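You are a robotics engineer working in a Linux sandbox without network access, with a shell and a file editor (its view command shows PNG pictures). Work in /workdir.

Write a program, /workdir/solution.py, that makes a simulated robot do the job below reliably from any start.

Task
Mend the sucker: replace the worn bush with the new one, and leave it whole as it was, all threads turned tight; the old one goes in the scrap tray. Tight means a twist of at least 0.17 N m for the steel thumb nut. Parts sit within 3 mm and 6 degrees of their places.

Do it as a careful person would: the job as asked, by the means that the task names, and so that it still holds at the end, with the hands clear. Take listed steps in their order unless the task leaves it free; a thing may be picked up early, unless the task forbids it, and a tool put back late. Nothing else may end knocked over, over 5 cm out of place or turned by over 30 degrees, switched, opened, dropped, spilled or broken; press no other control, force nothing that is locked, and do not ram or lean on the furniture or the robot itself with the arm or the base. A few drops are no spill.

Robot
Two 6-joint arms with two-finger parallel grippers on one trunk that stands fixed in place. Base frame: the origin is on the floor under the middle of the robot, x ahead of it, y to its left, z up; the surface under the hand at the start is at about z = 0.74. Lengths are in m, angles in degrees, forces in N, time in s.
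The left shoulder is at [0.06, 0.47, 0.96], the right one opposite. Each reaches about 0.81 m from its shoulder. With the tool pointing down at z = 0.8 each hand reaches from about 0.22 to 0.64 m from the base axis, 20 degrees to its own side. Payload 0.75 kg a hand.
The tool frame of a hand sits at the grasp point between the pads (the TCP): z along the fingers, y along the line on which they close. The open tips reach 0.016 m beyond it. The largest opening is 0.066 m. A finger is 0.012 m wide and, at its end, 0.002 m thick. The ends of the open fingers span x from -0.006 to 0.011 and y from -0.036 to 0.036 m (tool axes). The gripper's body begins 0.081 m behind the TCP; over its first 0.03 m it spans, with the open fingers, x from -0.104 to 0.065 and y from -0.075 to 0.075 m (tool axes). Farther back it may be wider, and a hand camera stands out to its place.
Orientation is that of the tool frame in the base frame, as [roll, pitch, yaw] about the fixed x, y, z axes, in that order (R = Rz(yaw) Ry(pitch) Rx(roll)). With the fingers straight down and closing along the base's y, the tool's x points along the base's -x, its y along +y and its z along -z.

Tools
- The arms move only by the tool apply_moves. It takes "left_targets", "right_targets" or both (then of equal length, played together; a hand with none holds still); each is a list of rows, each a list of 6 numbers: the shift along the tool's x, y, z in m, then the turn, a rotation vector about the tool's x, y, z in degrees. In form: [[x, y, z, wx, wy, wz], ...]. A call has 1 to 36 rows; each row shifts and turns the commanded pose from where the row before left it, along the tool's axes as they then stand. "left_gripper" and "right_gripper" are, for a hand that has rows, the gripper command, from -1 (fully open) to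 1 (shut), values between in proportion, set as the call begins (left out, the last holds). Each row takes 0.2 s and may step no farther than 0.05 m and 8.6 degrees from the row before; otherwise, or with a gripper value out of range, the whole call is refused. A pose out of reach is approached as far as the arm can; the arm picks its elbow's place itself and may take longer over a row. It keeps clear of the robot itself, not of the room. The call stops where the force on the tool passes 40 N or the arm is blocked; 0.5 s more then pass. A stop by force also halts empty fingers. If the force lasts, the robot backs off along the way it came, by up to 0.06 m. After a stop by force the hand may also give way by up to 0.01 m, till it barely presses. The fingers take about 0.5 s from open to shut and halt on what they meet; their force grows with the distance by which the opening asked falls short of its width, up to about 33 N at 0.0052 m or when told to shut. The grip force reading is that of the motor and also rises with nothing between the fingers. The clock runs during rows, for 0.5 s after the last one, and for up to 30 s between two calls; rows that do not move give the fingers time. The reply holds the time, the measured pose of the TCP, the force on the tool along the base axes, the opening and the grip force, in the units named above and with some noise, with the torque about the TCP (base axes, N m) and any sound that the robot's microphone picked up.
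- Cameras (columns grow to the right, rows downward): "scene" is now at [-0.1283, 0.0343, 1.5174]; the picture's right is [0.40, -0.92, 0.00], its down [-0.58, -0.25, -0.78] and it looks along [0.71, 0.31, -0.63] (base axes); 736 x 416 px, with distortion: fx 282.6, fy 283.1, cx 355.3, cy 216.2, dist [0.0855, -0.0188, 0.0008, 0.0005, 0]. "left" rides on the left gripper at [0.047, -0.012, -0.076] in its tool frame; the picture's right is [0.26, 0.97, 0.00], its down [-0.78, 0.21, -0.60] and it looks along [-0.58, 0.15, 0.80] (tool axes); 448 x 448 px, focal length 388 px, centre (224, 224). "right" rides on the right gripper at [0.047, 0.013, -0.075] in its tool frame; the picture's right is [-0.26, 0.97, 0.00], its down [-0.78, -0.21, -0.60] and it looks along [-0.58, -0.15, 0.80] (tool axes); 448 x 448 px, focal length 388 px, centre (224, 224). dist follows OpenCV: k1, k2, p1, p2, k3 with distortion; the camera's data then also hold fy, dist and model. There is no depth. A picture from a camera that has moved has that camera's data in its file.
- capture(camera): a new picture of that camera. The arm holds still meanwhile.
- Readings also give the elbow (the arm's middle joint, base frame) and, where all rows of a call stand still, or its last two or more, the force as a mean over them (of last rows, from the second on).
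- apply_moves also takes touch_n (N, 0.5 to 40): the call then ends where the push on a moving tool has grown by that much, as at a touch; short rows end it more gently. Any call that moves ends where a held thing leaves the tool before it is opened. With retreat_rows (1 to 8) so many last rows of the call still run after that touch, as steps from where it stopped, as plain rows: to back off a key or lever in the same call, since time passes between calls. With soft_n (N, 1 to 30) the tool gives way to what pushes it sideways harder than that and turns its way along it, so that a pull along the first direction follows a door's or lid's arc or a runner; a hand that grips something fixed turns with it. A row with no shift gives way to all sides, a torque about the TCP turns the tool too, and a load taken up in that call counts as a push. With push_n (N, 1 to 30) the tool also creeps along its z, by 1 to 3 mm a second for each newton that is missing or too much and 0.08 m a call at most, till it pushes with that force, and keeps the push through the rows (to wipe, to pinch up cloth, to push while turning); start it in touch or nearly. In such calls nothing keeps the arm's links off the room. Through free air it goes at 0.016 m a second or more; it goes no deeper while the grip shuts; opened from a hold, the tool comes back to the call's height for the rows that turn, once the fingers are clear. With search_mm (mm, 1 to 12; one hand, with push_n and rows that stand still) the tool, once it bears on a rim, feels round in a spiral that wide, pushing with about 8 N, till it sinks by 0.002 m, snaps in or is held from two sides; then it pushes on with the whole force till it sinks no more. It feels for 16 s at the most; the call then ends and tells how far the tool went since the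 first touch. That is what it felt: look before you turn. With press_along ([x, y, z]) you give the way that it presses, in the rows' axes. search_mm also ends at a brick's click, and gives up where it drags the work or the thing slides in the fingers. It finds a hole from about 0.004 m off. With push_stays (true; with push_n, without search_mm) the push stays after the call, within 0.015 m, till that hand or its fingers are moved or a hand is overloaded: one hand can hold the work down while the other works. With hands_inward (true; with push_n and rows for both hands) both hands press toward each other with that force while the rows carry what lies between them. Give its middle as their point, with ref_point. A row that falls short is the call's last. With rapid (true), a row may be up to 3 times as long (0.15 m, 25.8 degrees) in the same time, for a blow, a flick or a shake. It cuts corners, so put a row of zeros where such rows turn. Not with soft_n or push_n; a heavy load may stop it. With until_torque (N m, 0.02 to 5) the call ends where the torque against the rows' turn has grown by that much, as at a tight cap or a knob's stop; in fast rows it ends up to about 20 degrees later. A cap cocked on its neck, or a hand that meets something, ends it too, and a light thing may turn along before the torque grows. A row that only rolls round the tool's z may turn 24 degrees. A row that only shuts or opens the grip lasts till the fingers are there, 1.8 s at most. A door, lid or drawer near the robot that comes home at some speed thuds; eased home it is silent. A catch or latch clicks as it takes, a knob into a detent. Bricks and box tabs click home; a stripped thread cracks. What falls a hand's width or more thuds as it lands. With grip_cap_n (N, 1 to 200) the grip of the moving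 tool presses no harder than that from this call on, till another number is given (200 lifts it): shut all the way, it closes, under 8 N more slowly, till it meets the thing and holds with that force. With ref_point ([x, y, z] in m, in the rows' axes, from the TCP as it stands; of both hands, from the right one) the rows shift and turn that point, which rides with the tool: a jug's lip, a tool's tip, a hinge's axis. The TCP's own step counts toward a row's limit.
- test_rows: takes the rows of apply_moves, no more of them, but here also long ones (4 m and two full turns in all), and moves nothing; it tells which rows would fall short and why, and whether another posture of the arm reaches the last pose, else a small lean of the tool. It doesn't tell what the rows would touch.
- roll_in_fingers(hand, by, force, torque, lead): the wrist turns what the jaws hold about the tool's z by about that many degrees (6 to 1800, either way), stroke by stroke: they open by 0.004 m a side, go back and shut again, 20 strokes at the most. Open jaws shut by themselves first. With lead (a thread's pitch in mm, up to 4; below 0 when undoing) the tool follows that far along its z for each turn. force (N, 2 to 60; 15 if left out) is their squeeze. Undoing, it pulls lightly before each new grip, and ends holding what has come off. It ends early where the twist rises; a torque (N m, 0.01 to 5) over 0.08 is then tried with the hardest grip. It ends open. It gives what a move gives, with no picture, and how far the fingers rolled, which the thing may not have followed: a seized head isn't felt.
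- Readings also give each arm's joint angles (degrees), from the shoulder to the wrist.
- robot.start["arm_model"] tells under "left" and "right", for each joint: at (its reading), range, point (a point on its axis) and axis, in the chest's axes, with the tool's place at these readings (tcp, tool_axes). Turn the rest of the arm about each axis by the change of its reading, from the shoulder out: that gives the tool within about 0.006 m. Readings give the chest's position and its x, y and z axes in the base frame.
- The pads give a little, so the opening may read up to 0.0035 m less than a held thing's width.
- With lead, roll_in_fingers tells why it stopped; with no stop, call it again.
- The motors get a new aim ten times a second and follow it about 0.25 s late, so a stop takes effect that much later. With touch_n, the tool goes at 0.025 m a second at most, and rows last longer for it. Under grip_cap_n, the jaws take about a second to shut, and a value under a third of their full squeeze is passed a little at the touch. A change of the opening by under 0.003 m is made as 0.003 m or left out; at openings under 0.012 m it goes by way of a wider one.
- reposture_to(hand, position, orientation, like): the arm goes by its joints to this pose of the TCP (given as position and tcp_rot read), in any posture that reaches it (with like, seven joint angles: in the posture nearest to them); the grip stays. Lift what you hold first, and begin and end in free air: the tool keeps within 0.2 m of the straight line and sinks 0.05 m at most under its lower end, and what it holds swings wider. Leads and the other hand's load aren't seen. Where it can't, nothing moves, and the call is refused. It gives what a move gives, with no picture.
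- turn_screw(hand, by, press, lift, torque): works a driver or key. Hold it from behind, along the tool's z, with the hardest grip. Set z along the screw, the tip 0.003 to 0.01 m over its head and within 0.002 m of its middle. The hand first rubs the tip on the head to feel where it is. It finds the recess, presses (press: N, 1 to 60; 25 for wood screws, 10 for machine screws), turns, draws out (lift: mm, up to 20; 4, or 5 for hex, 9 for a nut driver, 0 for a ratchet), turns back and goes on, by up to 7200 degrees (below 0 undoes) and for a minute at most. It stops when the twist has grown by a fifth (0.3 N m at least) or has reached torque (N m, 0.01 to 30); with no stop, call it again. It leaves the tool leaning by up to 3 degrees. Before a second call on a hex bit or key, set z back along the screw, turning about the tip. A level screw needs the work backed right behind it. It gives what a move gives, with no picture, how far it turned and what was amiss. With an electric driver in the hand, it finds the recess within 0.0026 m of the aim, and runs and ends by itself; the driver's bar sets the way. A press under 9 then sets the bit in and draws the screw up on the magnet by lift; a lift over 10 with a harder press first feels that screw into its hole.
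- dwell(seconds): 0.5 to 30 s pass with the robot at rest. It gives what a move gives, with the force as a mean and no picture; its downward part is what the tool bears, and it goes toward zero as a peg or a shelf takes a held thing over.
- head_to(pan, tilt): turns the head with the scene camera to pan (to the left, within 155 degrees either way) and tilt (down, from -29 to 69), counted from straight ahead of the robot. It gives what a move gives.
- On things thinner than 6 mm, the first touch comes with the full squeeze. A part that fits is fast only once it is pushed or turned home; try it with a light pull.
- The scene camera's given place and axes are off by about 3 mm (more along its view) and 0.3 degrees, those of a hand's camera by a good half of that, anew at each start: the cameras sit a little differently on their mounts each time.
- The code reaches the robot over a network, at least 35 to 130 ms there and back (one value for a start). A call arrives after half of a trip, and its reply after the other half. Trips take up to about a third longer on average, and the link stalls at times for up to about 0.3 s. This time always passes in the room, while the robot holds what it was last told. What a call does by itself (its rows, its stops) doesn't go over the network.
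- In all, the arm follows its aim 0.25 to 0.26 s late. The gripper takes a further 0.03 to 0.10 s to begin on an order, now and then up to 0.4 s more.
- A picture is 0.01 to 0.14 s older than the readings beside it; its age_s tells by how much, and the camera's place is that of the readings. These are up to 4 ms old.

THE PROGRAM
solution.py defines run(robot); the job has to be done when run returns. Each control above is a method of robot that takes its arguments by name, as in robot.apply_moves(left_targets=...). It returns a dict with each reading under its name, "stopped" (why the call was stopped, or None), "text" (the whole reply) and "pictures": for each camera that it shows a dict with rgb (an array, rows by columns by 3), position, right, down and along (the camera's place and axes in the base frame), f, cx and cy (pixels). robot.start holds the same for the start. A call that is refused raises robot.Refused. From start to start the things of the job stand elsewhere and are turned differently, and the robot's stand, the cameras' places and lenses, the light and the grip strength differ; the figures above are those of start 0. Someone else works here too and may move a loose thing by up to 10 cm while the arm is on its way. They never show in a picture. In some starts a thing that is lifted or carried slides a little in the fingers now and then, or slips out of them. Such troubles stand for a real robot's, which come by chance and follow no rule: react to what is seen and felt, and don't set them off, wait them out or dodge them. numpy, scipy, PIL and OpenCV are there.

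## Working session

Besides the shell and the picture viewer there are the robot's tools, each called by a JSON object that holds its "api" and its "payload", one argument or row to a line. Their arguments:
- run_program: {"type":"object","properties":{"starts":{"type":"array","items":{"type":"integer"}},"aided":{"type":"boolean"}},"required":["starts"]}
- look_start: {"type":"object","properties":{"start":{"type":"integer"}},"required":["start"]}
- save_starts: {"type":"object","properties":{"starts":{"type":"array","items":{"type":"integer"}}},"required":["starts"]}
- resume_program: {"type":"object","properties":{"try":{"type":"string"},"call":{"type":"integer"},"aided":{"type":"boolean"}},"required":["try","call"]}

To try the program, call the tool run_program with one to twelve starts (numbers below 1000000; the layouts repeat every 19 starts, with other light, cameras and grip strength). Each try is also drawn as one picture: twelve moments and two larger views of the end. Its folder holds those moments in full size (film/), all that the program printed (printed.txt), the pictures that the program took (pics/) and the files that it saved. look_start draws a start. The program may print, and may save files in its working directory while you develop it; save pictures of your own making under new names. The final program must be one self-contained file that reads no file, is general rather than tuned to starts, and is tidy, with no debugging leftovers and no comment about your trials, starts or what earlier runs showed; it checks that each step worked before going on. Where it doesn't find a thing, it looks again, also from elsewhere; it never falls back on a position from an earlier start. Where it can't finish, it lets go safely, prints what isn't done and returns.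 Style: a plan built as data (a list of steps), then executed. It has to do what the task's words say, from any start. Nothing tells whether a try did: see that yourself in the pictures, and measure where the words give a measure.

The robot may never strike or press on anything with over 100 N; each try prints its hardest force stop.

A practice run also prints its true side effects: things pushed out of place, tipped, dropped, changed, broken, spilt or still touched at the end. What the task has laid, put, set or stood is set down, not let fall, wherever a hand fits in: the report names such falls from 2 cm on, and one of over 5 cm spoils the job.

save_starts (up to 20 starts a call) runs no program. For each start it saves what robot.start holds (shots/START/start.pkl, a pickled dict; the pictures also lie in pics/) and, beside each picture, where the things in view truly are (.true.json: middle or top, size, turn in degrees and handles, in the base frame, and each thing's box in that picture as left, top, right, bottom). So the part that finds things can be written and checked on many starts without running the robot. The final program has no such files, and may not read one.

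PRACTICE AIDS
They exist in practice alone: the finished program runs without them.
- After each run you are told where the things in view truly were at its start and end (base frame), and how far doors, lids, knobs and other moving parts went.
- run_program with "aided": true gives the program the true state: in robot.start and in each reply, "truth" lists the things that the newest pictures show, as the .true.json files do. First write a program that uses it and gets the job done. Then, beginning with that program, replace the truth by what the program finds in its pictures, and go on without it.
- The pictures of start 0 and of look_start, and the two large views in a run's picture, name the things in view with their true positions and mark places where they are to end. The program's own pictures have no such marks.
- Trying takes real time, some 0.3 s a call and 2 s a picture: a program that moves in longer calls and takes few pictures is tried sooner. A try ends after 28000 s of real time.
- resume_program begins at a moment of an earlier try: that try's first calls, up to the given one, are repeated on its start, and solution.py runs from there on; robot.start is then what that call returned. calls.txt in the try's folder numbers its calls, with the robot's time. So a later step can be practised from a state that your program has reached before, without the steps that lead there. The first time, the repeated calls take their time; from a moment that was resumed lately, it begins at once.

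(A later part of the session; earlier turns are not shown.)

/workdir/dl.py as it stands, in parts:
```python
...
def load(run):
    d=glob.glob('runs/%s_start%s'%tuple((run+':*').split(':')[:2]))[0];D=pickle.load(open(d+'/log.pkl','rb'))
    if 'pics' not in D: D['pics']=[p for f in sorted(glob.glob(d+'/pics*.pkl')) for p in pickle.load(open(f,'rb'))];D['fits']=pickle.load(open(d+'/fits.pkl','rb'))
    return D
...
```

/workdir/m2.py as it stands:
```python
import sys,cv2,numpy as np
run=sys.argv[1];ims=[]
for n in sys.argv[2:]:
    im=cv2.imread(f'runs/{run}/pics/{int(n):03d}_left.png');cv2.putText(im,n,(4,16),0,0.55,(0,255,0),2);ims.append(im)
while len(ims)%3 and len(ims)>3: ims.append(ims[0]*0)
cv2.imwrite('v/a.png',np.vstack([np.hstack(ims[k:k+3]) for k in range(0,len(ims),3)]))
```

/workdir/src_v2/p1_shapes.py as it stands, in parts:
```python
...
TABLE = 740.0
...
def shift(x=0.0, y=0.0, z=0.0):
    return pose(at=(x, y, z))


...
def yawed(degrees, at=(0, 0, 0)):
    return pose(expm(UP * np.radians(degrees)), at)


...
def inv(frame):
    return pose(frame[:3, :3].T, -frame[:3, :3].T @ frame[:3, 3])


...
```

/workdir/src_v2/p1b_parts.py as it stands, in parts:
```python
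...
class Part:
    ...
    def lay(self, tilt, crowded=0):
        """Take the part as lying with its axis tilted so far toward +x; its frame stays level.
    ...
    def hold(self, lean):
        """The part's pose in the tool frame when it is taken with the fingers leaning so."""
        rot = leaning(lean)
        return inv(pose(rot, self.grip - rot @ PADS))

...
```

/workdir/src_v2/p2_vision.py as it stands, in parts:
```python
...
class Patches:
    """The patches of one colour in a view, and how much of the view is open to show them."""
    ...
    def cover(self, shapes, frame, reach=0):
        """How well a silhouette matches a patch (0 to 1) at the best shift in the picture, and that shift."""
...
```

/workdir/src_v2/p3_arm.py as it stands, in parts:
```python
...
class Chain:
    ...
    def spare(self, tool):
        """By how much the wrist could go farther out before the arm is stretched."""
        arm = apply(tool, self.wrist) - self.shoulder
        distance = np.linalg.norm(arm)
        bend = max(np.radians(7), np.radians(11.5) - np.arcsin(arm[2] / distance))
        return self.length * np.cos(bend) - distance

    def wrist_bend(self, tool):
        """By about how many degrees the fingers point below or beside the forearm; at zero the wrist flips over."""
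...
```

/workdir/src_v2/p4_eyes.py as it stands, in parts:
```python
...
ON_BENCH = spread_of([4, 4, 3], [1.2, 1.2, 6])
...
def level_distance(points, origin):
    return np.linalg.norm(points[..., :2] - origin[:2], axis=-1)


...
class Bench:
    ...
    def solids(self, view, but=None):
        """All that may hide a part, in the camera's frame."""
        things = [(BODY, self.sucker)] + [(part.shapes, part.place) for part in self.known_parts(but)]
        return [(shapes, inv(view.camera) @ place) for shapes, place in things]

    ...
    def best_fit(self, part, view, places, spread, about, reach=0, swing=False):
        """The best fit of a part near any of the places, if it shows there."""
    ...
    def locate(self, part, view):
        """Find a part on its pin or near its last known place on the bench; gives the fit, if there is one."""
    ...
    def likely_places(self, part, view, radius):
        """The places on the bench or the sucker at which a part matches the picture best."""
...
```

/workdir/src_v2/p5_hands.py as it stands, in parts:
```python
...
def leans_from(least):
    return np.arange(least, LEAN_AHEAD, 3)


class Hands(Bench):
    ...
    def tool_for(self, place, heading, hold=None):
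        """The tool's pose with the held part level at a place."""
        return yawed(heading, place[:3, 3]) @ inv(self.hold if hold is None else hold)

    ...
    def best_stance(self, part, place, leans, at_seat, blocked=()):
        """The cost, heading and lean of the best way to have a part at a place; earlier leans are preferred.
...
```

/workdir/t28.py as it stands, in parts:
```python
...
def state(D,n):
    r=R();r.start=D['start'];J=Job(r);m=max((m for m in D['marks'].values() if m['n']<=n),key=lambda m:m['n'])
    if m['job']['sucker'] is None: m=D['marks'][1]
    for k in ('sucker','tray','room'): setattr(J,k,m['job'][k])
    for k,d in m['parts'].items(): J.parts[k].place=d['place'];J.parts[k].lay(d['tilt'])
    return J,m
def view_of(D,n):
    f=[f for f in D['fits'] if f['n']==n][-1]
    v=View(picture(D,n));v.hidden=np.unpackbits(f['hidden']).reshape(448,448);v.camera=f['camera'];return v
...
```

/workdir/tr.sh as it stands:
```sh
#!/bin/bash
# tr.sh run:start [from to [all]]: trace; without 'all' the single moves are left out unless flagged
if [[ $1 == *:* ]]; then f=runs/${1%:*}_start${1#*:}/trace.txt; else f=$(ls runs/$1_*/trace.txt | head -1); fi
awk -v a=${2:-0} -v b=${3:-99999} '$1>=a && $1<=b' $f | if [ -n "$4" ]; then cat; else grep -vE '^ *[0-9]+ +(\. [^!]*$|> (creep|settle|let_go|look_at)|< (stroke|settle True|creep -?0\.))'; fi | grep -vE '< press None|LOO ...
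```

```bash
cd /workdir && ./tr.sh 081:239 400 497 | grep -A60 "put_on new" | grep -v "sight\|look_at" | cut -c1-170 | head -40; cat mont.py; cat t28.py; sed -n 1,400p src/p2_vision.py
```

```text
429 ##### put_on new bush
429 > carry_to_pin new bush
429 < stance (-38.67,6)
429 > reach_for new bush 6
431 < scan new bush True 0.61/226 foot [51.5 61.4 0.1] mid [51.5 61.3] tilt 0.6 | true [51 61] foot 0 tilt 0
433 < scan new bush False 0.54/160 foot [51.5 61.4 0.1] mid [51.5 61.3] tilt 0.6 | true [51 61] foot 0 tilt 0
433 > search new bush 
433 < scan new bush False 0.21/239 foot [51.5 61.4 0.1] mid [51.5 61.3] tilt 0.6 | true [51 61] foot 0 tilt 0
436 < scan new bush True REST -180 0.38/212 foot [26.1 11.5 51.5] mid [25.9 11.5] tilt 0.8 | true [51 61] foot 0 tilt 0
438 < scan new bush True REST 132 0.63/258 foot [39.3 56.6 4.7] mid [39.3 56.6] tilt 0.1 | true [51 61] foot 0 tilt 0
441 < scan new bush False REST 132 0.25/231 foot [39.3 56.6 4.7] mid [39.3 56.6] tilt 0.1 | true [51 61] foot 0 tilt 0
441 > search new bush 
441 < scan new bush False REST 132 0.25/231 foot [39.3 56.6 4.7] mid [39.3 56.6] tilt 0.1 | true [51 61] foot 0 tilt 0
444 < scan new bush True REST -180 0.33/260 foot [26.4 11.7 52.4] mid [26.2 11.6] tilt 1.0 | true [51 61] foot 0 tilt 0
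446 < scan new bush False REST -180 0.33/261 foot [26.4 11.7 52.4] mid [26.2 11.6] tilt 1.0 | true [51 61] foot 0 tilt 0
446 > search new bush 
446 < scan new bush False REST -180 0.33/261 foot [26.4 11.7 52.4] mid [26.2 11.6] tilt 1.0 | true [51 61] foot 0 tilt 0
448 < scan new bush False REST -180 0.25/214 foot [26.4 11.7 52.4] mid [26.2 11.6] tilt 1.0 | true [51 61] foot 0 tilt 0
451 < scan new bush False REST -180 0.37/241 foot [26.4 11.7 52.4] mid [26.2 11.6] tilt 1.0 | true [51 61] foot 0 tilt 0
454 < scan new bush False REST -180 0.30/237 foot [26.4 11.7 52.4] mid [26.2 11.6] tilt 1.0 | true [51 61] foot 0 tilt 0
456 < scan new bush False REST -180 foot [26.4 11.7 52.4] mid [26.2 11.6] tilt 1.0 | true [51 61] foot 0 tilt 0
459 < scan new bush False REST -180 0.33/273 foot [26.4 11.7 52.4] mid [26.2 11.6] tilt 1.0 | true [51 61] foot 0 tilt 0
461 < scan new bush False REST -180 foot [26.4 11.7 52.4] mid [26.2 11.6] tilt 1.0 | true [51 61] foot 0 tilt 0
463 < scan new bush False REST -180 foot [26.4 11.7 52.4] mid [26.2 11.6] tilt 1.0 | true [51 61] foot 0 tilt 0
466 < scan new bush False REST -180 foot [26.4 11.7 52.4] mid [26.2 11.6] tilt 1.0 | true [51 61] foot 0 tilt 0
468 < scan new bush False REST -180 foot [26.4 11.7 52.4] mid [26.2 11.6] tilt 1.0 | true [51 61] foot 0 tilt 0
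470 < scan new bush False REST -180 foot [26.4 11.7 52.4] mid [26.2 11.6] tilt 1.0 | true [51 61] foot 0 tilt 0
473 < scan new bush False REST -180 foot [26.4 11.7 52.4] mid [26.2 11.6] tilt 1.0 | true [51 61] foot 0 tilt 0
475 < scan new bush False REST -180 foot [26.4 11.7 52.4] mid [26.2 11.6] tilt 1.0 | true [51 61] foot 0 tilt 0
477 < scan new bush False REST -180 foot [26.4 11.7 52.4] mid [26.2 11.6] tilt 1.0 | true [51 61] foot 0 tilt 0
480 < scan new bush False REST -180 foot [26.4 11.7 52.4] mid [26.2 11.6] tilt 1.0 | true [51 61] foot 0 tilt 0
482 < scan new bush False REST -180 foot [26.4 11.7 52.4] mid [26.2 11.6] tilt 1.0 | true [51 61] foot 0 tilt 0
484 < scan new bush False REST -180 foot [26.4 11.7 52.4] mid [26.2 11.6] tilt 1.0 | true [51 61] foot 0 tilt 0
487 < scan new bush True REST -90 0.46/228 foot [55.3 48.6 1.2] mid [55.3 48.6] tilt 0.0 | true [51 61] foot 0 tilt 0
489 < scan new bush False REST -90 0.30/224 foot [55.3 48.6 1.2] mid [55.3 48.6] tilt 0.0 | true [51 61] foot 0 tilt 0
489 > search new bush 
489 < scan new bush False REST -90 0.25/233 foot [55.3 48.6 1.2] mid [55.3 48.6] tilt 0.0 | true [51 61] foot 0 tilt 0
491 < scan new bush False REST -90 foot [55.3 48.6 1.2] mid [55.3 48.6] tilt 0.0 | true [51 61] foot 0 tilt 0
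494 < scan new bush False REST -90 0.61/231 foot [55.3 48.6 1.2] mid [55.3 48.6] tilt 0.0 | true [51 61] foot 0 tilt 0
497 < scan new bush False REST -90 foot [55.3 48.6 1.2] mid [55.3 48.6] tilt 0.0 | true [51 61] foot 0 tilt 0
# mont.py RUN:START:n ... -> v/a.png
from dl import *
import sys
cache={};ims=[]
for a in sys.argv[1:]:
    r,s,n=a.split(':');k=r+':'+s
    if k not in cache: cache[k]=load(k)
    p=picture(cache[k],int(n));im=p['rgb'][:,:,::-1].copy();im=cv2.resize(im,(448*im.shape[1]//im.shape[0],448))
    cv2.putText(im,a,(4,16),0,0.55,(0,255,0),2);ims.append(im)
while len(ims)%3 and len(ims)>3: ims.append(ims[0]*0)
rows=[np.hstack(ims[k:k+3]) for k in range(0,len(ims),3)]
cv2.imwrite('v/a.png',np.vstack(rows))
# offline scans on logged pictures: t28.py RUN:START name from to
import sys,pickle,glob,time,re
from dl import load,picture
exec(''.join(open(f'src/{n}.py').read() for n in 'p1_shapes p1b_parts p2_vision p2b_scene p3_arm p4_eyes p5_hands p6_job'.split()))
class R: pass
def state(D,n):
    r=R();r.start=D['start'];J=Job(r);m=max((m for m in D['marks'].values() if m['n']<=n),key=lambda m:m['n'])
    if m['job']['sucker'] is None: m=D['marks'][1]
    for k in ('sucker','tray','room'): setattr(J,k,m['job'][k])
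    for k,d in m['parts'].items(): J.parts[k].place=d['place'];J.parts[k].lay(d['tilt'])
    return J,m
def view_of(D,n):
    f=[f for f in D['fits'] if f['n']==n][-1]
    v=View(picture(D,n));v.hidden=np.unpackbits(f['hidden']).reshape(448,448);v.camera=f['camera'];return v
def test(run,names,every=1):
    D=load(run);r,s=run.split(':');seen=set();res=[]
    truth={n:x.get('truth') for n,_,_,x in D['log']}
    for l in open(f'runs/{r}_start{s}/trace.txt'):
        m=re.match(r' *(\d+) +< scan (.*?) (True|False)',l)
        if not m or m[1] in seen or not re.search(names,m[2]): continue
        seen.add(m[1]);n=int(m[1]);J,mk=state(D,n);p=J.parts[m[2]];v=view_of(D,n)
        T=[t for t in truth[n] or [] if 'centre' in t and p.name.split()[-1] in t['name'] and ('bush' not in p.name or p.name==t['name']) and t['centre'][2]>.7]
        W=J.sucker@inv(D['true_sucker'])
        T=[(apply(W,1000*np.array(t['centre'])),t['tilt']) for t in T]
        T=[t for t in T if v.unblocked(apply(inv(v.camera),t[0][None]),J.solids(v,p))[0]]
        if not T and len(seen)%every: continue
        p.place=J.sucker;t=time.time();ok=J.scan(p,v);t=time.time()-t
        if ok:
            c=apply(p.place,p.middle);good=[x for x in T if level_distance(x[0],c)<10]
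            res.append(f"{n}:{p.name[:3]}:"+(('ok' if abs(abs(p.tilt)-good[0][1])<15 or p.form is RING and abs(abs(p.tilt)%180-good[0][1]%180)<15 else f'TILT{p.tilt}/{good[0][1]}') if good else f'FALSE{np.round(apply(inv(J.sucker),c)[:2]).astype(int).tolist()}'))
        else: res.append(f"{n}:MISS" if T else '-')
    print(run,f'{t:.1f}s' if res else '',*res,flush=True)
if __name__=='__main__':
    for run in sys.argv[3:]: test(run,sys.argv[1],int(sys.argv[2]))

# ---------------------------------------------------------------- fitting shapes to a picture

RAY_STEPS = np.cumsum(np.linspace(0.5, 3.5, 64))
DIRECTIONS = np.arange(12) * np.pi / 12
MARGIN = 80


def camera_pose(picture):
    axes = np.array([picture["right"], picture["down"], picture["along"]]).T
    return pose(Rotation.from_matrix(axes).as_matrix(), 1000 * np.array(picture["position"]))


def balanced(rgb):
    """The picture with its colour cast and a dark exposure made up for."""
    sample = cv2.blur(rgb, (4, 4))[::4, ::4].reshape(-1, 3) + 1.0
    tints = np.log(sample) - np.log(sample).mean(1, keepdims=True)
    greys = tints[(np.abs(tints).max(1) < 0.3) & (sample.max(1) < 250)]
    cast = np.exp(np.median(greys, axis=0)) if len(greys) else 1
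    return np.clip(rgb / cast * np.clip(100 / np.percentile(sample, 80), 1, 6) + 0.5, 0, 255).astype(np.uint8)


class Fit:
    """Where a thing lies in the camera's frame, and how sure that is.

    score is the share of its edges that were found, least the same for the worst direction of edges,
    and cover how well its silhouette matches a patch of its colour.
    """

    def __init__(self, frame, score=0.0, least=0.0, count=0, information=np.zeros((6, 6))):
        self.frame, self.score, self.least, self.count, self.information = frame, score, least, count, information
        self.merit, self.cover = score * np.sqrt(count), 0.0


class View:
    """One picture of a hand camera."""

    def __init__(self, picture):
        self.rgb = balanced(picture["rgb"])
        self.f, self.centre = picture["f"], np.array([picture["cx"], picture["cy"]]) - 0.5
        self.smooth = cv2.GaussianBlur(self.rgb.astype(np.float32), (0, 0), 0.7)
        slopes = np.linalg.norm(cv2.Sobel(self.smooth, cv2.CV_32F, 1, 0), axis=2) / 8 / np.sqrt(3)
        self.faint = max(2.5, 8 * np.percentile(slopes, 30))
        self.hidden = np.zeros(self.rgb.shape[:2], np.uint8)
        self.camera = camera_pose(picture)
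        self.maps, self.anchored = None, False

    def project(self, points):
        return points[..., :2] / points[..., 2:] * self.f + self.centre

    def ground_at(self, pixel, height):
        """The point at a height that shows at a pixel."""
        ray = self.camera[:3, :3] @ np.r_[(pixel - self.centre) / self.f, 1]
        return self.camera[:3, 3] + ray * (height - self.camera[2, 3]) / min(ray[2], -1e-3)

    def ground_points(self, height, step):
        """Points at a height, so many pixels apart, that are near enough to show a part."""
        rows, columns = (range(step // 2, size, step) for size in self.hidden.shape)
        points = [self.ground_at(np.array([x, y]), height) for y in rows for x in columns]
        return [point for point in points if np.linalg.norm(point - self.camera[:3, 3]) < 450]

    def lacks(self, points, colour, solids):
        """Whether many of the visible points (camera frame) have not got a colour."""
        x, y = np.round(self.project(points[self.unblocked(points, solids)])).astype(int).T
        return colour(self.smooth[y, x]).sum() < 0.55 * len(x)

    def hide_fingers(self, tool, width):
        for side in (-1, 1):
            corners = self.project(apply(tool, finger_corners(width, side))).astype(np.int32)
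            cv2.fillConvexPoly(self.hidden, cv2.convexHull(corners), 1)
        self.hidden = cv2.dilate(self.hidden, np.ones((7, 7), np.uint8))

    def unblocked(self, points, solids):
        """Which points (camera frame) are in the picture, with no finger or solid before them."""
        pixels = self.project(points)
        ok = (points[:, 2] > 20) & (pixels > 4).all(1) & (pixels < np.array(self.hidden.shape[::-1]) - 5).all(1)
        ok[ok] = self.hidden[pixels[ok, 1].astype(int), pixels[ok, 0].astype(int)] == 0
        seen = points[ok]
        rays = seen[:, None] * np.maximum(1 - RAY_STEPS / np.linalg.norm(seen, axis=1)[:, None], 0.05)[..., None]
        free = np.ones(len(seen), bool)
        for shapes, frame in solids:
            local = apply(inv(frame), rays)
            for shape in shapes:
                free &= ~shape.inside(local).any(1)
        ok[ok] = free
        return ok

    def edges(self, group, frame, others=()):
        """The visible edges of a group of (shapes, place in the group) that lies at frame."""
        rows = []
        for shapes, place in group:
            eye = inv(frame @ place)[:3, 3]
            rows.append(moved_edges(place, np.vstack([edge for shape in shapes for edge in shape.edges(eye)])))
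        rows = np.vstack(rows)
        solids = [(shapes, frame @ place) for shapes, place in group] + list(others)
        return rows[self.unblocked(apply(frame, rows[:, :3]), solids)]

    def across(self, edges, frame):
        """Edge points in the camera's frame, their pixels, and the unit normals in the picture."""
        points = apply(frame, edges[:, :3])
        pixels = self.project(points)
        along = self.project(points + 0.1 * edges[:, 3:] @ frame[:3, :3].T) - pixels
        along /= np.linalg.norm(along, axis=1)[:, None] + 1e-12
        return points, pixels, np.c_[-along[:, 1], along[:, 0]]

    def steps_across(self, pixels, normals, reach):
        """Offsets along the normals at which the colour steps, and the weight (0 to 1) of each."""
        s = np.arange(-reach - 1.5, reach + 1.6, 0.5)
        profile = 0
        for k in (-1.2, 0, 1.2):
            at = (pixels + k * normals[:, ::-1] * [1, -1])[:, None] + s[:, None] * normals[:, None]
            at = at.astype(np.float32)
            profile = profile + cv2.remap(self.smooth, at[..., 0], at[..., 1], cv2.INTER_CUBIC,
                                          borderMode=cv2.BORDER_REPLICATE) / 3
        slope = np.linalg.norm(profile[:, 2:] - profile[:, :-2], axis=2) / np.sqrt(3)
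        a, b, c = slope[:, :-2], slope[:, 1:-1], slope[:, 2:]
        peak = (b > a) & (b >= c) & (b > self.faint / 2)
        offsets = s[2:-2] + peak * 0.25 * (a - c) / np.minimum(a - 2 * b + c, -1e-6)
        return offsets, peak * b ** 2 / (b ** 2 + self.faint ** 2)

    def refine(self, edges, frame, prior, stiffness, about, scales):
        """Pull the edges onto the picture's, at ever finer scales, against a spring to the prior."""
        for scale in scales:
            points, pixels, normals = self.across(edges, frame)
            offsets, strength = self.steps_across(pixels, normals, max(2, int(2 * scale + 0.5)))
            by_point = np.c_[normals * self.f, -(normals * (pixels - self.centre)).sum(1)] / points[:, 2:]
            by_point = by_point @ frame[:3, :3]
            jacobian = np.c_[by_point, np.cross(edges[:, :3] - about, by_point)]
            moved = inv(prior) @ frame
            stretch = np.r_[apply(moved, about) - about, logm(moved[:3, :3])]
            step = np.zeros(6)
            for _ in range(4):
                weights = strength * np.exp(-0.5 * ((offsets - (jacobian @ step)[:, None]) / scale) ** 2)
                total = weights.sum(1) + 1e-9
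                trust = total / (total + 0.25) / (4 * max(scale, 1.0) ** 2)
                information = jacobian.T @ (jacobian * trust[:, None])
                pull = jacobian.T @ (trust * (weights * offsets).sum(1) / total)
                step = np.linalg.solve(information + stiffness, pull - stiffness @ stretch)
            frame = frame @ twist(step, about)
        found = weights.max(1)
        facing = (normals @ [np.cos(DIRECTIONS), np.sin(DIRECTIONS)]) ** 8 + 1e-6
        return Fit(frame, found.mean(), (found @ facing / facing.sum(0)).min(), len(edges), information)

    def edge_maps(self):
        """Blurred maps of edge strength for twelve directions, with a blank margin."""
        if self.maps is None:
            gx, gy = (cv2.Sobel(self.smooth, cv2.CV_32F, *d) / 8 for d in ((1, 0), (0, 1)))
            power = (gx ** 2 + gy ** 2).mean(2)
            self.maps = []
            for a in DIRECTIONS:
                share = ((gx * np.cos(a) + gy * np.sin(a)) ** 2).mean(2) / (power + 1e-3)
                strength = (share ** 4 * power / (power + self.faint ** 2) * (self.hidden == 0)).astype(np.float32)
                strength = cv2.GaussianBlur(strength, (0, 0), 2) - cv2.GaussianBlur(strength, (0, 0), 12)
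                self.maps.append(np.pad(strength, MARGIN))
        return self.maps

    def best_shift(self, edges, frame, reach):
        """The merit and the size of the shift in the picture that lays the edges best."""
        _, pixels, normals = self.across(edges, frame)
        maps = [edge_map[MARGIN - reach:, MARGIN - reach:] for edge_map in self.edge_maps()]
        bins = np.round(np.arctan2(normals[:, 1], normals[:, 0]) / (np.pi / 12)).astype(int) % 12
        merit = np.zeros((reach + 1, reach + 1))
        for (x, y), k in zip(np.round(pixels).astype(int), bins):
            if 0 <= x < self.hidden.shape[1] and 0 <= y < self.hidden.shape[0]:
                merit += maps[k][y:y + 2 * reach + 1:2, x:x + 2 * reach + 1:2]
        row, column = np.unravel_index(merit.argmax(), merit.shape)
        return merit.max(), 2 * np.array([column, row]) - reach

    def guesses(self, edges, frame, about, reach, swing):
        """Likely poses round frame: nearer, farther, rolled, and shifted by up to reach pixels."""
        middle = apply(frame, about)
        sight = middle / np.linalg.norm(middle)
        found = []
        for roll in (-4, 0, 4) if swing else (0,):
            for far in (-0.1, -0.05, 0, 0.05, 0.1) if swing else (0,):
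                trial = twist(np.r_[middle * far, np.radians(roll) * sight], middle) @ frame
                merit, by = self.best_shift(edges[::1 + len(edges) // 400], trial, reach)
                ray = np.r_[(self.project(middle) + by - self.centre) / self.f, 1]
                found.append((merit, pose(expm(np.cross(sight, ray / np.linalg.norm(ray)))) @ trial))
        return [trial for _, trial in sorted(found, key=lambda pair: -pair[0])[:4]]

    def fit(self, group, prior, spread, about, others=(), reach=0, swing=False):
        """Find a group near its prior pose; spread is that pose's covariance about a point of it."""
        stiffness, about = np.linalg.inv(spread), np.array(about, float)
        edges = self.edges(group, prior, others)
        best = Fit(prior)
        if len(edges) < 20:
            return best
        for frame in [prior] + (self.guesses(edges, prior, about, reach, swing) if reach else []):
            found = Fit(frame)
            for scales in ((5, 4, 3, 2) if swing else (3, 2), (2, 1.5, 1, 1, 0.7, 0.7)):
                edges = self.edges(group, found.frame, others)
                found = self.refine(edges, found.frame, prior, stiffness, about, scales) \
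                    if len(edges) >= 20 else Fit(frame)
            if found.merit > 1.02 * best.merit:
                best = found
        return best


class Patches:
    """The patches of one colour in a view, and how much of the view is open to show them."""

    def __init__(self, view, colour, solids):
        self.view = view
        mask = cv2.morphologyEx(colour(view.smooth).astype(np.uint8), cv2.MORPH_OPEN, np.ones((3, 3), np.uint8))
        for hole in cv2.findContours(mask, cv2.RETR_LIST, cv2.CHAIN_APPROX_SIMPLE)[0]:
            if cv2.contourArea(hole) < 2000:
                cv2.fillPoly(mask, [hole], 1)
        self.mask = (mask > view.hidden).astype(np.float32)
        blocked = self.drawn(sum((self.outlines(*solid) for solid in solids), []), 0, mask.shape)
        self.open = np.maximum(self.mask, 1 - np.maximum(blocked, view.hidden))

    def outlines(self, shapes, frame):
        pieces = [apply(frame, piece) for shape in shapes for piece in shape.pieces()]
        return [self.view.project(piece) for piece in pieces if piece[:, 2].min() > 30]

    @staticmethod
    def drawn(outlines, corner, size):
        out = np.zeros(size, np.float32)
        for outline in outlines:
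            cv2.fillConvexPoly(out, cv2.convexHull((16 * (outline - corner)).astype(np.int32)), 1, shift=4)
        return out

    def near(self, pixel, reach):
        x, y = np.round(pixel).astype(int)
        return self.mask[max(0, y - reach):max(0, y + reach), max(0, x - reach):max(0, x + reach)].sum() > 100

    def cover(self, shapes, frame, reach=0):
        """How well a silhouette matches a patch (0 to 1) at the best shift in the picture, and that shift."""
        outlines = self.outlines(shapes, frame)
        if not outlines:
            return 0.0, np.zeros(2)
        low, high = np.vstack(outlines).min(0).astype(int) - 8, np.vstack(outlines).max(0).astype(int) + 8
        inner = self.drawn(outlines, low, (high - low)[::-1])
        rim = cv2.dilate(inner, np.ones((15, 15), np.uint8)) - inner
        shown, patch = (cv2.warpAffine(image, np.c_[np.eye(2), reach - low], tuple((high - low + 2 * reach).tolist()))
                        for image in (self.open, self.mask))
        hit, area, spill = (cv2.matchTemplate(image, template, cv2.TM_CCORR)
                            for image, template in ((patch, inner), (shown, inner), (patch, rim)))
        share = hit / (np.maximum(area, 0.4 * inner.sum()) + spill)
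        row, column = np.unravel_index(share.argmax(), share.shape)
        return float(share.max()), np.array([column, row]) - reach


def spread_of(shifts, turns):
    return np.diag(np.r_[shifts, np.radians(turns)] ** 2)
```

```bash
cd /workdir && grep -n -A28 "^def ratios" src/p1_shapes.py; cat > t46.py <<'X'
import sys
from t28 import *
D=load(sys.argv[1]);col=globals()[sys.argv[2]];ims=[]
for n in sys.argv[3:]:
    v=view_of(D,int(n));im=v.rgb.copy();m=col(v.smooth)
    im2=im.copy();im2[m]=(255,0,255)
    ims.append(np.vstack([im,im2]))
cv2.imwrite('v/a.png',np.hstack(ims)[:,:,::-1])
X
python3 t46.py 081:239 brass 15 431 433 436
```

```text
223:def ratios(rgb):
224-    """Red over green and green over blue, as logarithms."""
225-    logs = np.log(np.asarray(rgb, np.float32) + 8)
226-    return logs[..., 0] - logs[..., 1], logs[..., 1] - logs[..., 2]
227-
228-
229-def red(rgb):
230-    warm, yellow = ratios(rgb)
231-    return (warm > 0.45) & (yellow < 0.6 * warm)
232-
233-
234-def blue(rgb):
235-    warm, yellow = ratios(rgb)
236-    return (warm + yellow < -0.45) & (yellow < -0.15)
237-
238-
239-def brass(rgb):
240-    warm, yellow = ratios(rgb)
241-    glinting = (np.asarray(rgb)[..., 0] > 245) & (yellow > 0.25)
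242-    return ((yellow > 0.37) & (warm > 0.05) | glinting) & (warm < 0.8 * yellow)
243-
244-
245-def brown(rgb):
246-    warm, yellow = ratios(rgb)
247-    return (warm + yellow > 0.3) & (np.asarray(rgb)[..., 0] < 120) & ~red(rgb)
248-
249-
250-def plain(rgb):
251-    return ~(red(rgb) | blue(rgb) | brass(rgb))
```

View /workdir/v/a.png

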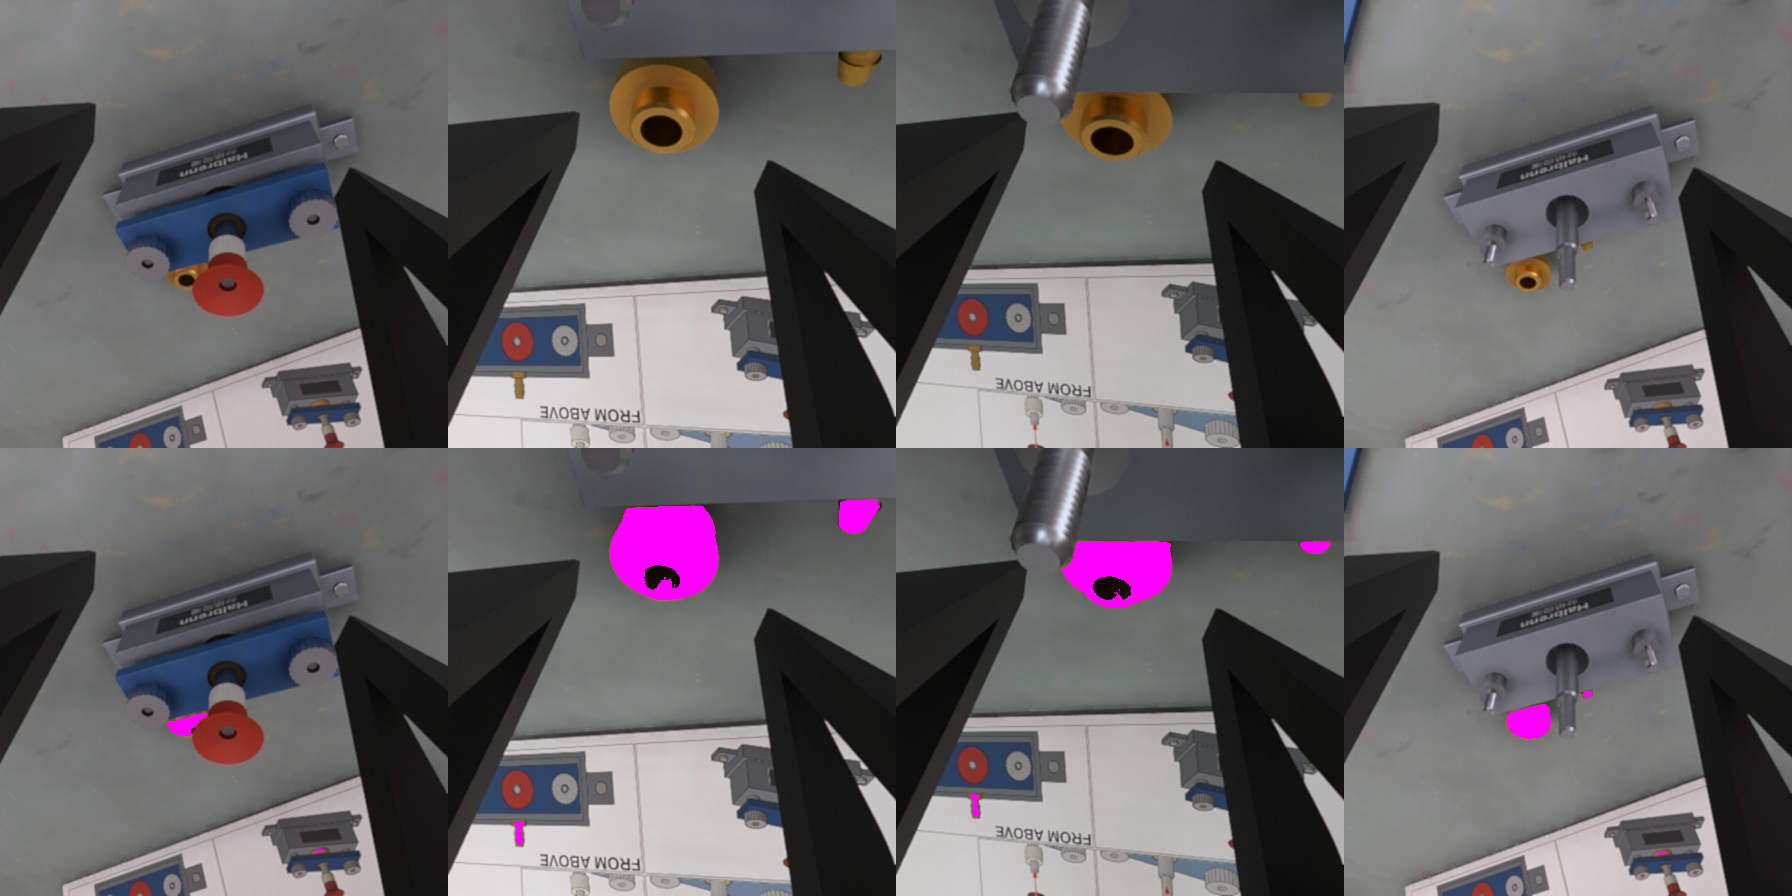

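```bash
cd /workdir && cat > t47.py <<'X'
import sys
from t28 import *
np.set_printoptions(precision=2,suppress=True)
D=load(sys.argv[1]);name=sys.argv[2]
for n in map(int,sys.argv[3:]):
    J,m=state(D,n);p=J.parts[name];v=view_of(D,n);p.lay(0);p.place=J.sucker@shift(51.5,61.4,0)
    P=Patches(v,p.colour,J.solids(v,p));print(n,'cover at true',P.cover(p.shapes,inv(v.camera)@p.place,0),P.cover(p.shapes,inv(v.camera)@p.place,26))
    pl=J.likely_places(p,v,35);print([ (inv(J.sucker)@q)[:3,3] for q in pl])
    for f in (J.best_fit(p,v,pl,ON_BENCH,p.middle),J.best_fit(p,v,pl[:2],ON_BENCH,p.middle,12,True),J.locate(p,v)):
        print(f and (round(f.score,2),round(f.least,2),f.count,round(f.cover,2),(inv(J.sucker)@v.camera@f.frame)[:3,3]))
X
python3 t47.py 081:239 "new bush" 431 433 436 438; ./tr.sh 081:239 429 438 all | cut -c1-200
```

```text
431 cover at true (0.853741466999054, array([0, 0])) (0.853741466999054, array([0, 0]))
[array([51.5 , 62.77,  0.  ]), array([51.46, 59.25,  0.  ]), array([45.09, 65.34,  0.  ]), array([59.77, 64.66,  0.  ])]
(np.float64(0.61), np.float64(0.58), 226, 0.85, array([51.47, 61.37,  0.15]))
(np.float64(0.61), np.float64(0.59), 226, 0.85, array([51.48, 61.43,  0.09]))
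(np.float64(0.6), np.float64(0.58), 225, 0.85, array([51.47, 61.3 ,  0.18]))
433 cover at true (0.5864297151565552, array([0, 0])) (0.5891985297203064, array([-1,  0]))
[array([51.55, 63.92,  0.  ]), array([52.96, 59.34,  0.  ]), array([61.  , 66.28,  0.  ]), array([46.74, 68.28,  0.  ])]
(np.float64(0.54), np.float64(0.49), 160, 0.58, array([51.5 , 60.98,  0.44]))
(np.float64(0.54), np.float64(0.49), 160, 0.58, array([51.52, 60.87,  0.47]))
(np.float64(0.53), np.float64(0.48), 159, 0.58, array([51.48, 61.04,  0.35]))
436 cover at true (0.8649635314941406, array([0, 0])) (0.894135594367981, array([ 1, -2]))
[array([51.04, 60.04,  0.  ]), array([46.73, 61.51,  0.  ])]
(np.float64(0.64), np.float64(0.59), 223, 0.87, array([51.33, 62.42, -1.19]))
(np.float64(0.64), np.float64(0.59), 219, 0.87, array([51.32, 62.41, -1.18]))
(np.float64(0.64), np.float64(0.59), 220, 0.87, array([51.48, 62.72, -1.51]))
438 cover at true (0.9133223295211792, array([0, 0])) (0.9219269156455994, array([ 0, -2]))
[array([50.77, 61.33,  0.  ]), array([47.99, 63.07,  0.  ]), array([44.31, 53.51,  0.  ]), array([41.35, 58.06,  0.  ])]
(np.float64(0.63), np.float64(0.61), 257, 0.93, array([52.66, 62.23, -1.52]))
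(np.float64(0.63), np.float64(0.61), 257, 0.93, array([52.67, 62.23, -1.5 ]))
(np.float64(0.62), np.float64(0.61), 258, 0.93, array([52.72, 62.27, -1.53]))
429 < sight 0.65/736 corr [-0.3 -0.2 0.1] [0 -0.2 -0.1]
429 < locate piston True 0.53/213 foot [-0.1 0 16.4] mid [0 -0.1] tilt 0.2 | true [0 0] foot 16 tilt 0
429 == 11 @call 429 clock 579.1
429 ##### put_on new bush
429 > carry_to_pin new bush
429 < stance (-38.67,6)
429 > reach_for new bush 6
430 pads [45.6 52.7 52] hd -18 lag [-0.1 -1.2 0 0 0.2 -0] eff -9.1 w 48.8 g 0 F [1 -1 4] Tz 0.04 tw 0.02 
431 < scan new bush True 0.61/226 foot [51.5 61.4 0.1] mid [51.5 61.3] tilt 0.6 | true [51 61] foot 0 tilt 0
432 pads [46.6 52.2 46.1] hd -18 lag [0 -1 -0.5 -0.2 0.6 0.3] eff -7.2 w 48.8 g 0 F [0 1 5] Tz 0.1 tw 0.06 
433 < scan new bush False 0.54/160 foot [51.5 61.4 0.1] mid [51.5 61.3] tilt 0.6 | true [51 61] foot 0 tilt 0
433 > search new bush 
433 < scan new bush False 0.21/239 foot [51.5 61.4 0.1] mid [51.5 61.3] tilt 0.6 | true [51 61] foot 0 tilt 0
433 > look_at [541.77 169.5 740] 260 0
435 pads [-25.8 -75.9 148.3] hd -32 lag [0.1 -0.1 0.2 -0.1 -0.2 0.1] eff -1.1 w 65.9 g 0 F [10 -7 -0] Tz -0.01 tw 0.00 
436 < sight 0.65/799 corr [-0.1 -0.4 -0.1] [-0.1 0.1 -0]
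436 < scan new bush True REST -180 0.38/212 foot [26.1 11.5 51.5] mid [25.9 11.5] tilt 0.8 | true [51 61] foot 0 tilt 0
437 pads [8 6.1 97.2] hd -79 lag [0.1 -1 0 -0.2 0 -0.1] eff -8.4 w 48.8 g 0 F [2 0 4] Tz -0.22 tw -0.04 
438 < sight 0.70/133 corr [1.1 1.5 0.1] [0.2 -0.1 0.1]
438 < scan new bush True REST 132 0.63/258 foot [39.3 56.6 4.7] mid [39.3 56.6] tilt 0.1 | true [51 61] foot 0 tilt 0
```

```bash
cd /workdir && ls runs/080_start236/pics | grep left.png | sed 's/_left.png//' | sort -n | sed -n '66,90p' | tr '\n' ' '; python3 m2.py 080_start236 $(ls runs/080_start236/pics | grep left.png | sed 's/_left.png//' | sort -n | sed -n '80,85p')
```

```text
732 734 736 744 746 756 758 760 769 771 781 784 786 794 796 806 808 810 817 819 829 832 834 842 844 
```

View /workdir/v/a.png

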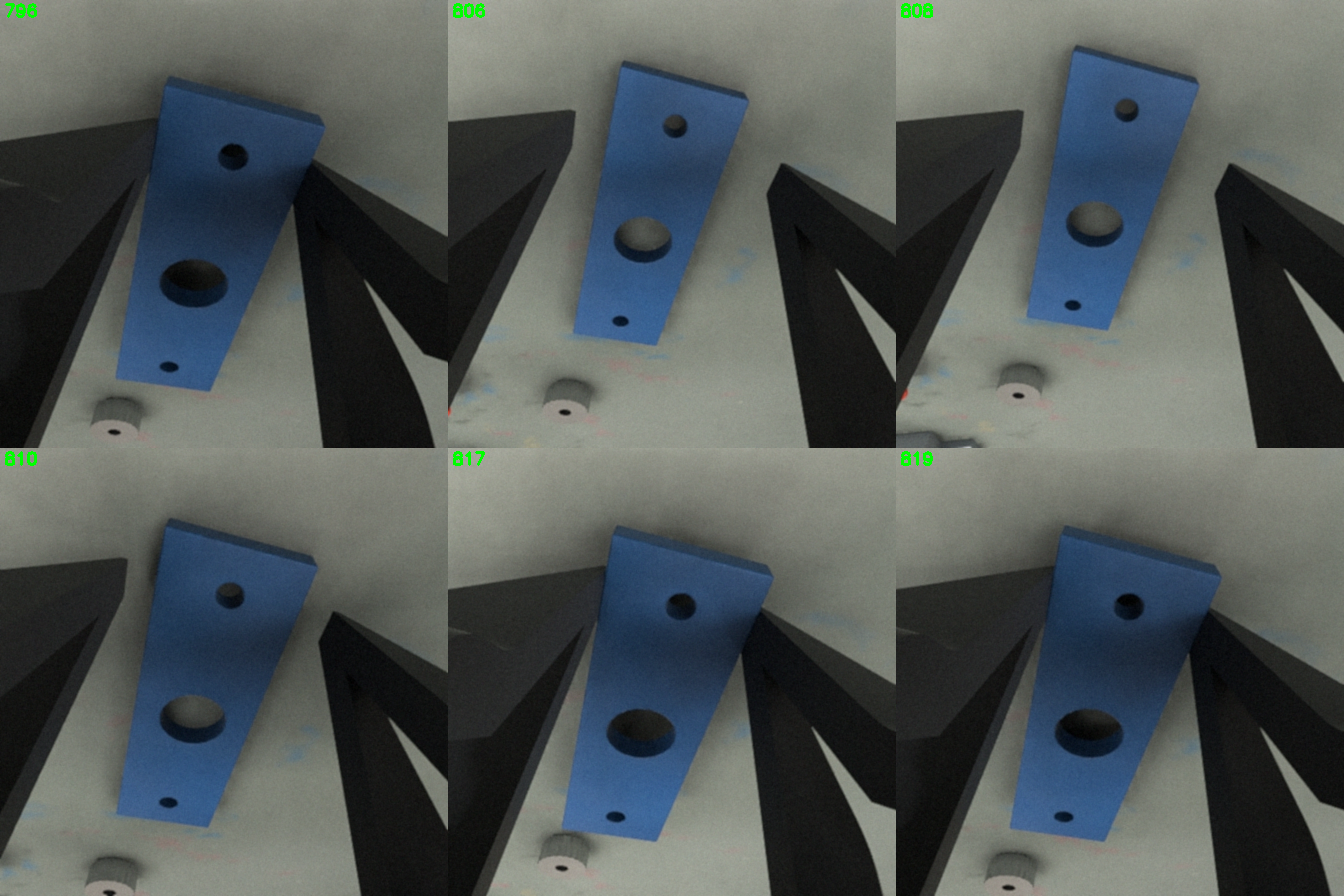

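```bash
cd /workdir && cat > t48.py <<'X'
from t28 import *
np.set_printoptions(precision=1,suppress=True,linewidth=200)
D=load('081:236');J,m=state(D,623)
for k,v in m['arms']['left'].items(): setattr(J.arm,k,v)
p=J.parts['plate'];arm=J.arm
print(level_distance(p.place[:3,3],arm.chain.shoulder))
for L in (12,15,18,21,24,27):
    out=[]
    for c in (0,-1,1):
        p.lay(0,c);out.append(np.array(J.best_stance(p,p.place,leans_from(0 if c else L),False)))
    print(L,*out)
p.lay(0)
for d in range(300,600,30):
    pl=yawed(-25,[*arm.chain.shoulder[:2],TABLE])@shift(d)
    print(d,np.array([arm.chain.wrist_bend(J.tool_for(pl,-25,p.hold(L))) for L in (0,6,12,15,18,21,24,27,30)]),round(arm.chain.spare(J.tool_for(pl,-25,p.hold(0)))))
X
python3 t48.py; for r in runs/06[0]_start* runs/056_start*; do grep -A2 "##### put_on plate" $r/trace.txt | grep stance | head -1 | awk '{printf "%s ", $NF}'; done; echo;  for r in runs/06[0]_start* runs/056_start*; do grep -A1 "> carry_to_pin" $r/trace.txt | grep stance | sed 's/.*,//;s/)//' | tr '\n' ' '; echo -n "parks $(grep -c '> park' $r/trace.txt) | "; done
```

```text
338.31908612187544
12 [ 1.5  4.7 12. ] [1.5 4.7 0. ] [1.5 4.7 0. ]
15 [ 1.5  4.7 15. ] [1.5 4.7 0. ] [1.5 4.7 0. ]
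18 [ 1.5  4.7 18. ] [1.5 4.7 0. ] [1.5 4.7 0. ]
21 [10.3  4.7 21. ] [1.5 4.7 0. ] [1.5 4.7 0. ]
24 [19.3  4.7 24. ] [1.5 4.7 0. ] [1.5 4.7 0. ]
27 [  19.5 -175.3   27. ] [1.5 4.7 0. ] [1.5 4.7 0. ]
300 [ 28.1  20.4  11.6   6.9   2.   -2.4  -6.6 -11.  -15.4] 291
330 [ 31.   23.4  14.9  10.3   5.5   0.5  -3.7  -7.9 -12.2] 261
360 [33.9 26.5 18.1 13.6  8.9  4.  -0.8 -4.9 -9.1] 231
390 [36.8 29.6 21.4 17.  12.4  7.6  2.6 -2.  -6.1] 201
420 [39.7 32.7 24.7 20.4 15.9 11.2  6.3  1.3 -3. ] 171
450 [42.5 35.9 28.1 23.9 19.5 14.8 10.   5.1  0. ] 141
480 [45.4 39.  31.6 27.4 23.1 18.5 13.8  8.9  3.9] 111
510 [48.3 42.3 35.1 31.1 26.8 22.4 17.7 12.9  8. ] 81
540 [51.1 45.6 38.7 34.8 30.7 26.3 21.8 17.  12.1] 51
570 [54.  49.  42.5 38.8 34.8 30.5 26.  21.3 16.5] 21
(-44.62,0) (-89.73,12) (-90.13,3) (-88.82,6) (-89.52,6) (-89.30,6) (-88.42,15) (-45.05,3) (-90.87,3) (-90.16,3) (-90.42,15) (-91.24,6) (-89.99,6) (-90.01,3) (-90.15,3) (-89.33,15) (-89.91,6) (-44.80,0) (-90.82,0) (-90.36,21) (-90.68,0) (-90.10,6) (-43.73,0) (-90.26,0) 
0 0 0 0 0 0 parks 5 | 12 12 12 3 9 12 parks 5 | 6 3 9 0 3 3 parks 6 | 6 6 12 0 6 6 parks 5 | 6 6 12 0 0 6 6 parks 5 | 9 6 12 0 6 6 parks 6 | 12 15 12 12 3 3 12 12 parks 5 | 3 3 12 0 3 3 parks 5 | 6 3 12 0 6 6 parks 6 | 6 3 9 0 6 6 parks 6 | 12 15 12 3 12 12 parks 5 | 12 6 6 12 0 9 9 parks 5 | 6 6 12 0 6 6 parks 5 | 6 6 3 3 9 0 3 6 parks 6 | 6 3 12 0 6 6 parks 6 | 12 15 12 3 12 12 parks 5 | 12 6 12 0 9 9 parks 5 | 0 0 0 0 0 0 parks 5 | 3 0 9 0 3 3 parks 6 | 15 21 15 6 15 15 parks 5 | 3 0 9 0 3 3 parks 6 | 6 6 12 0 6 6 parks 5 | 0 0 0 0 0 0 parks 5 | 3 0 9 0 3 3 parks 5 | 
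```

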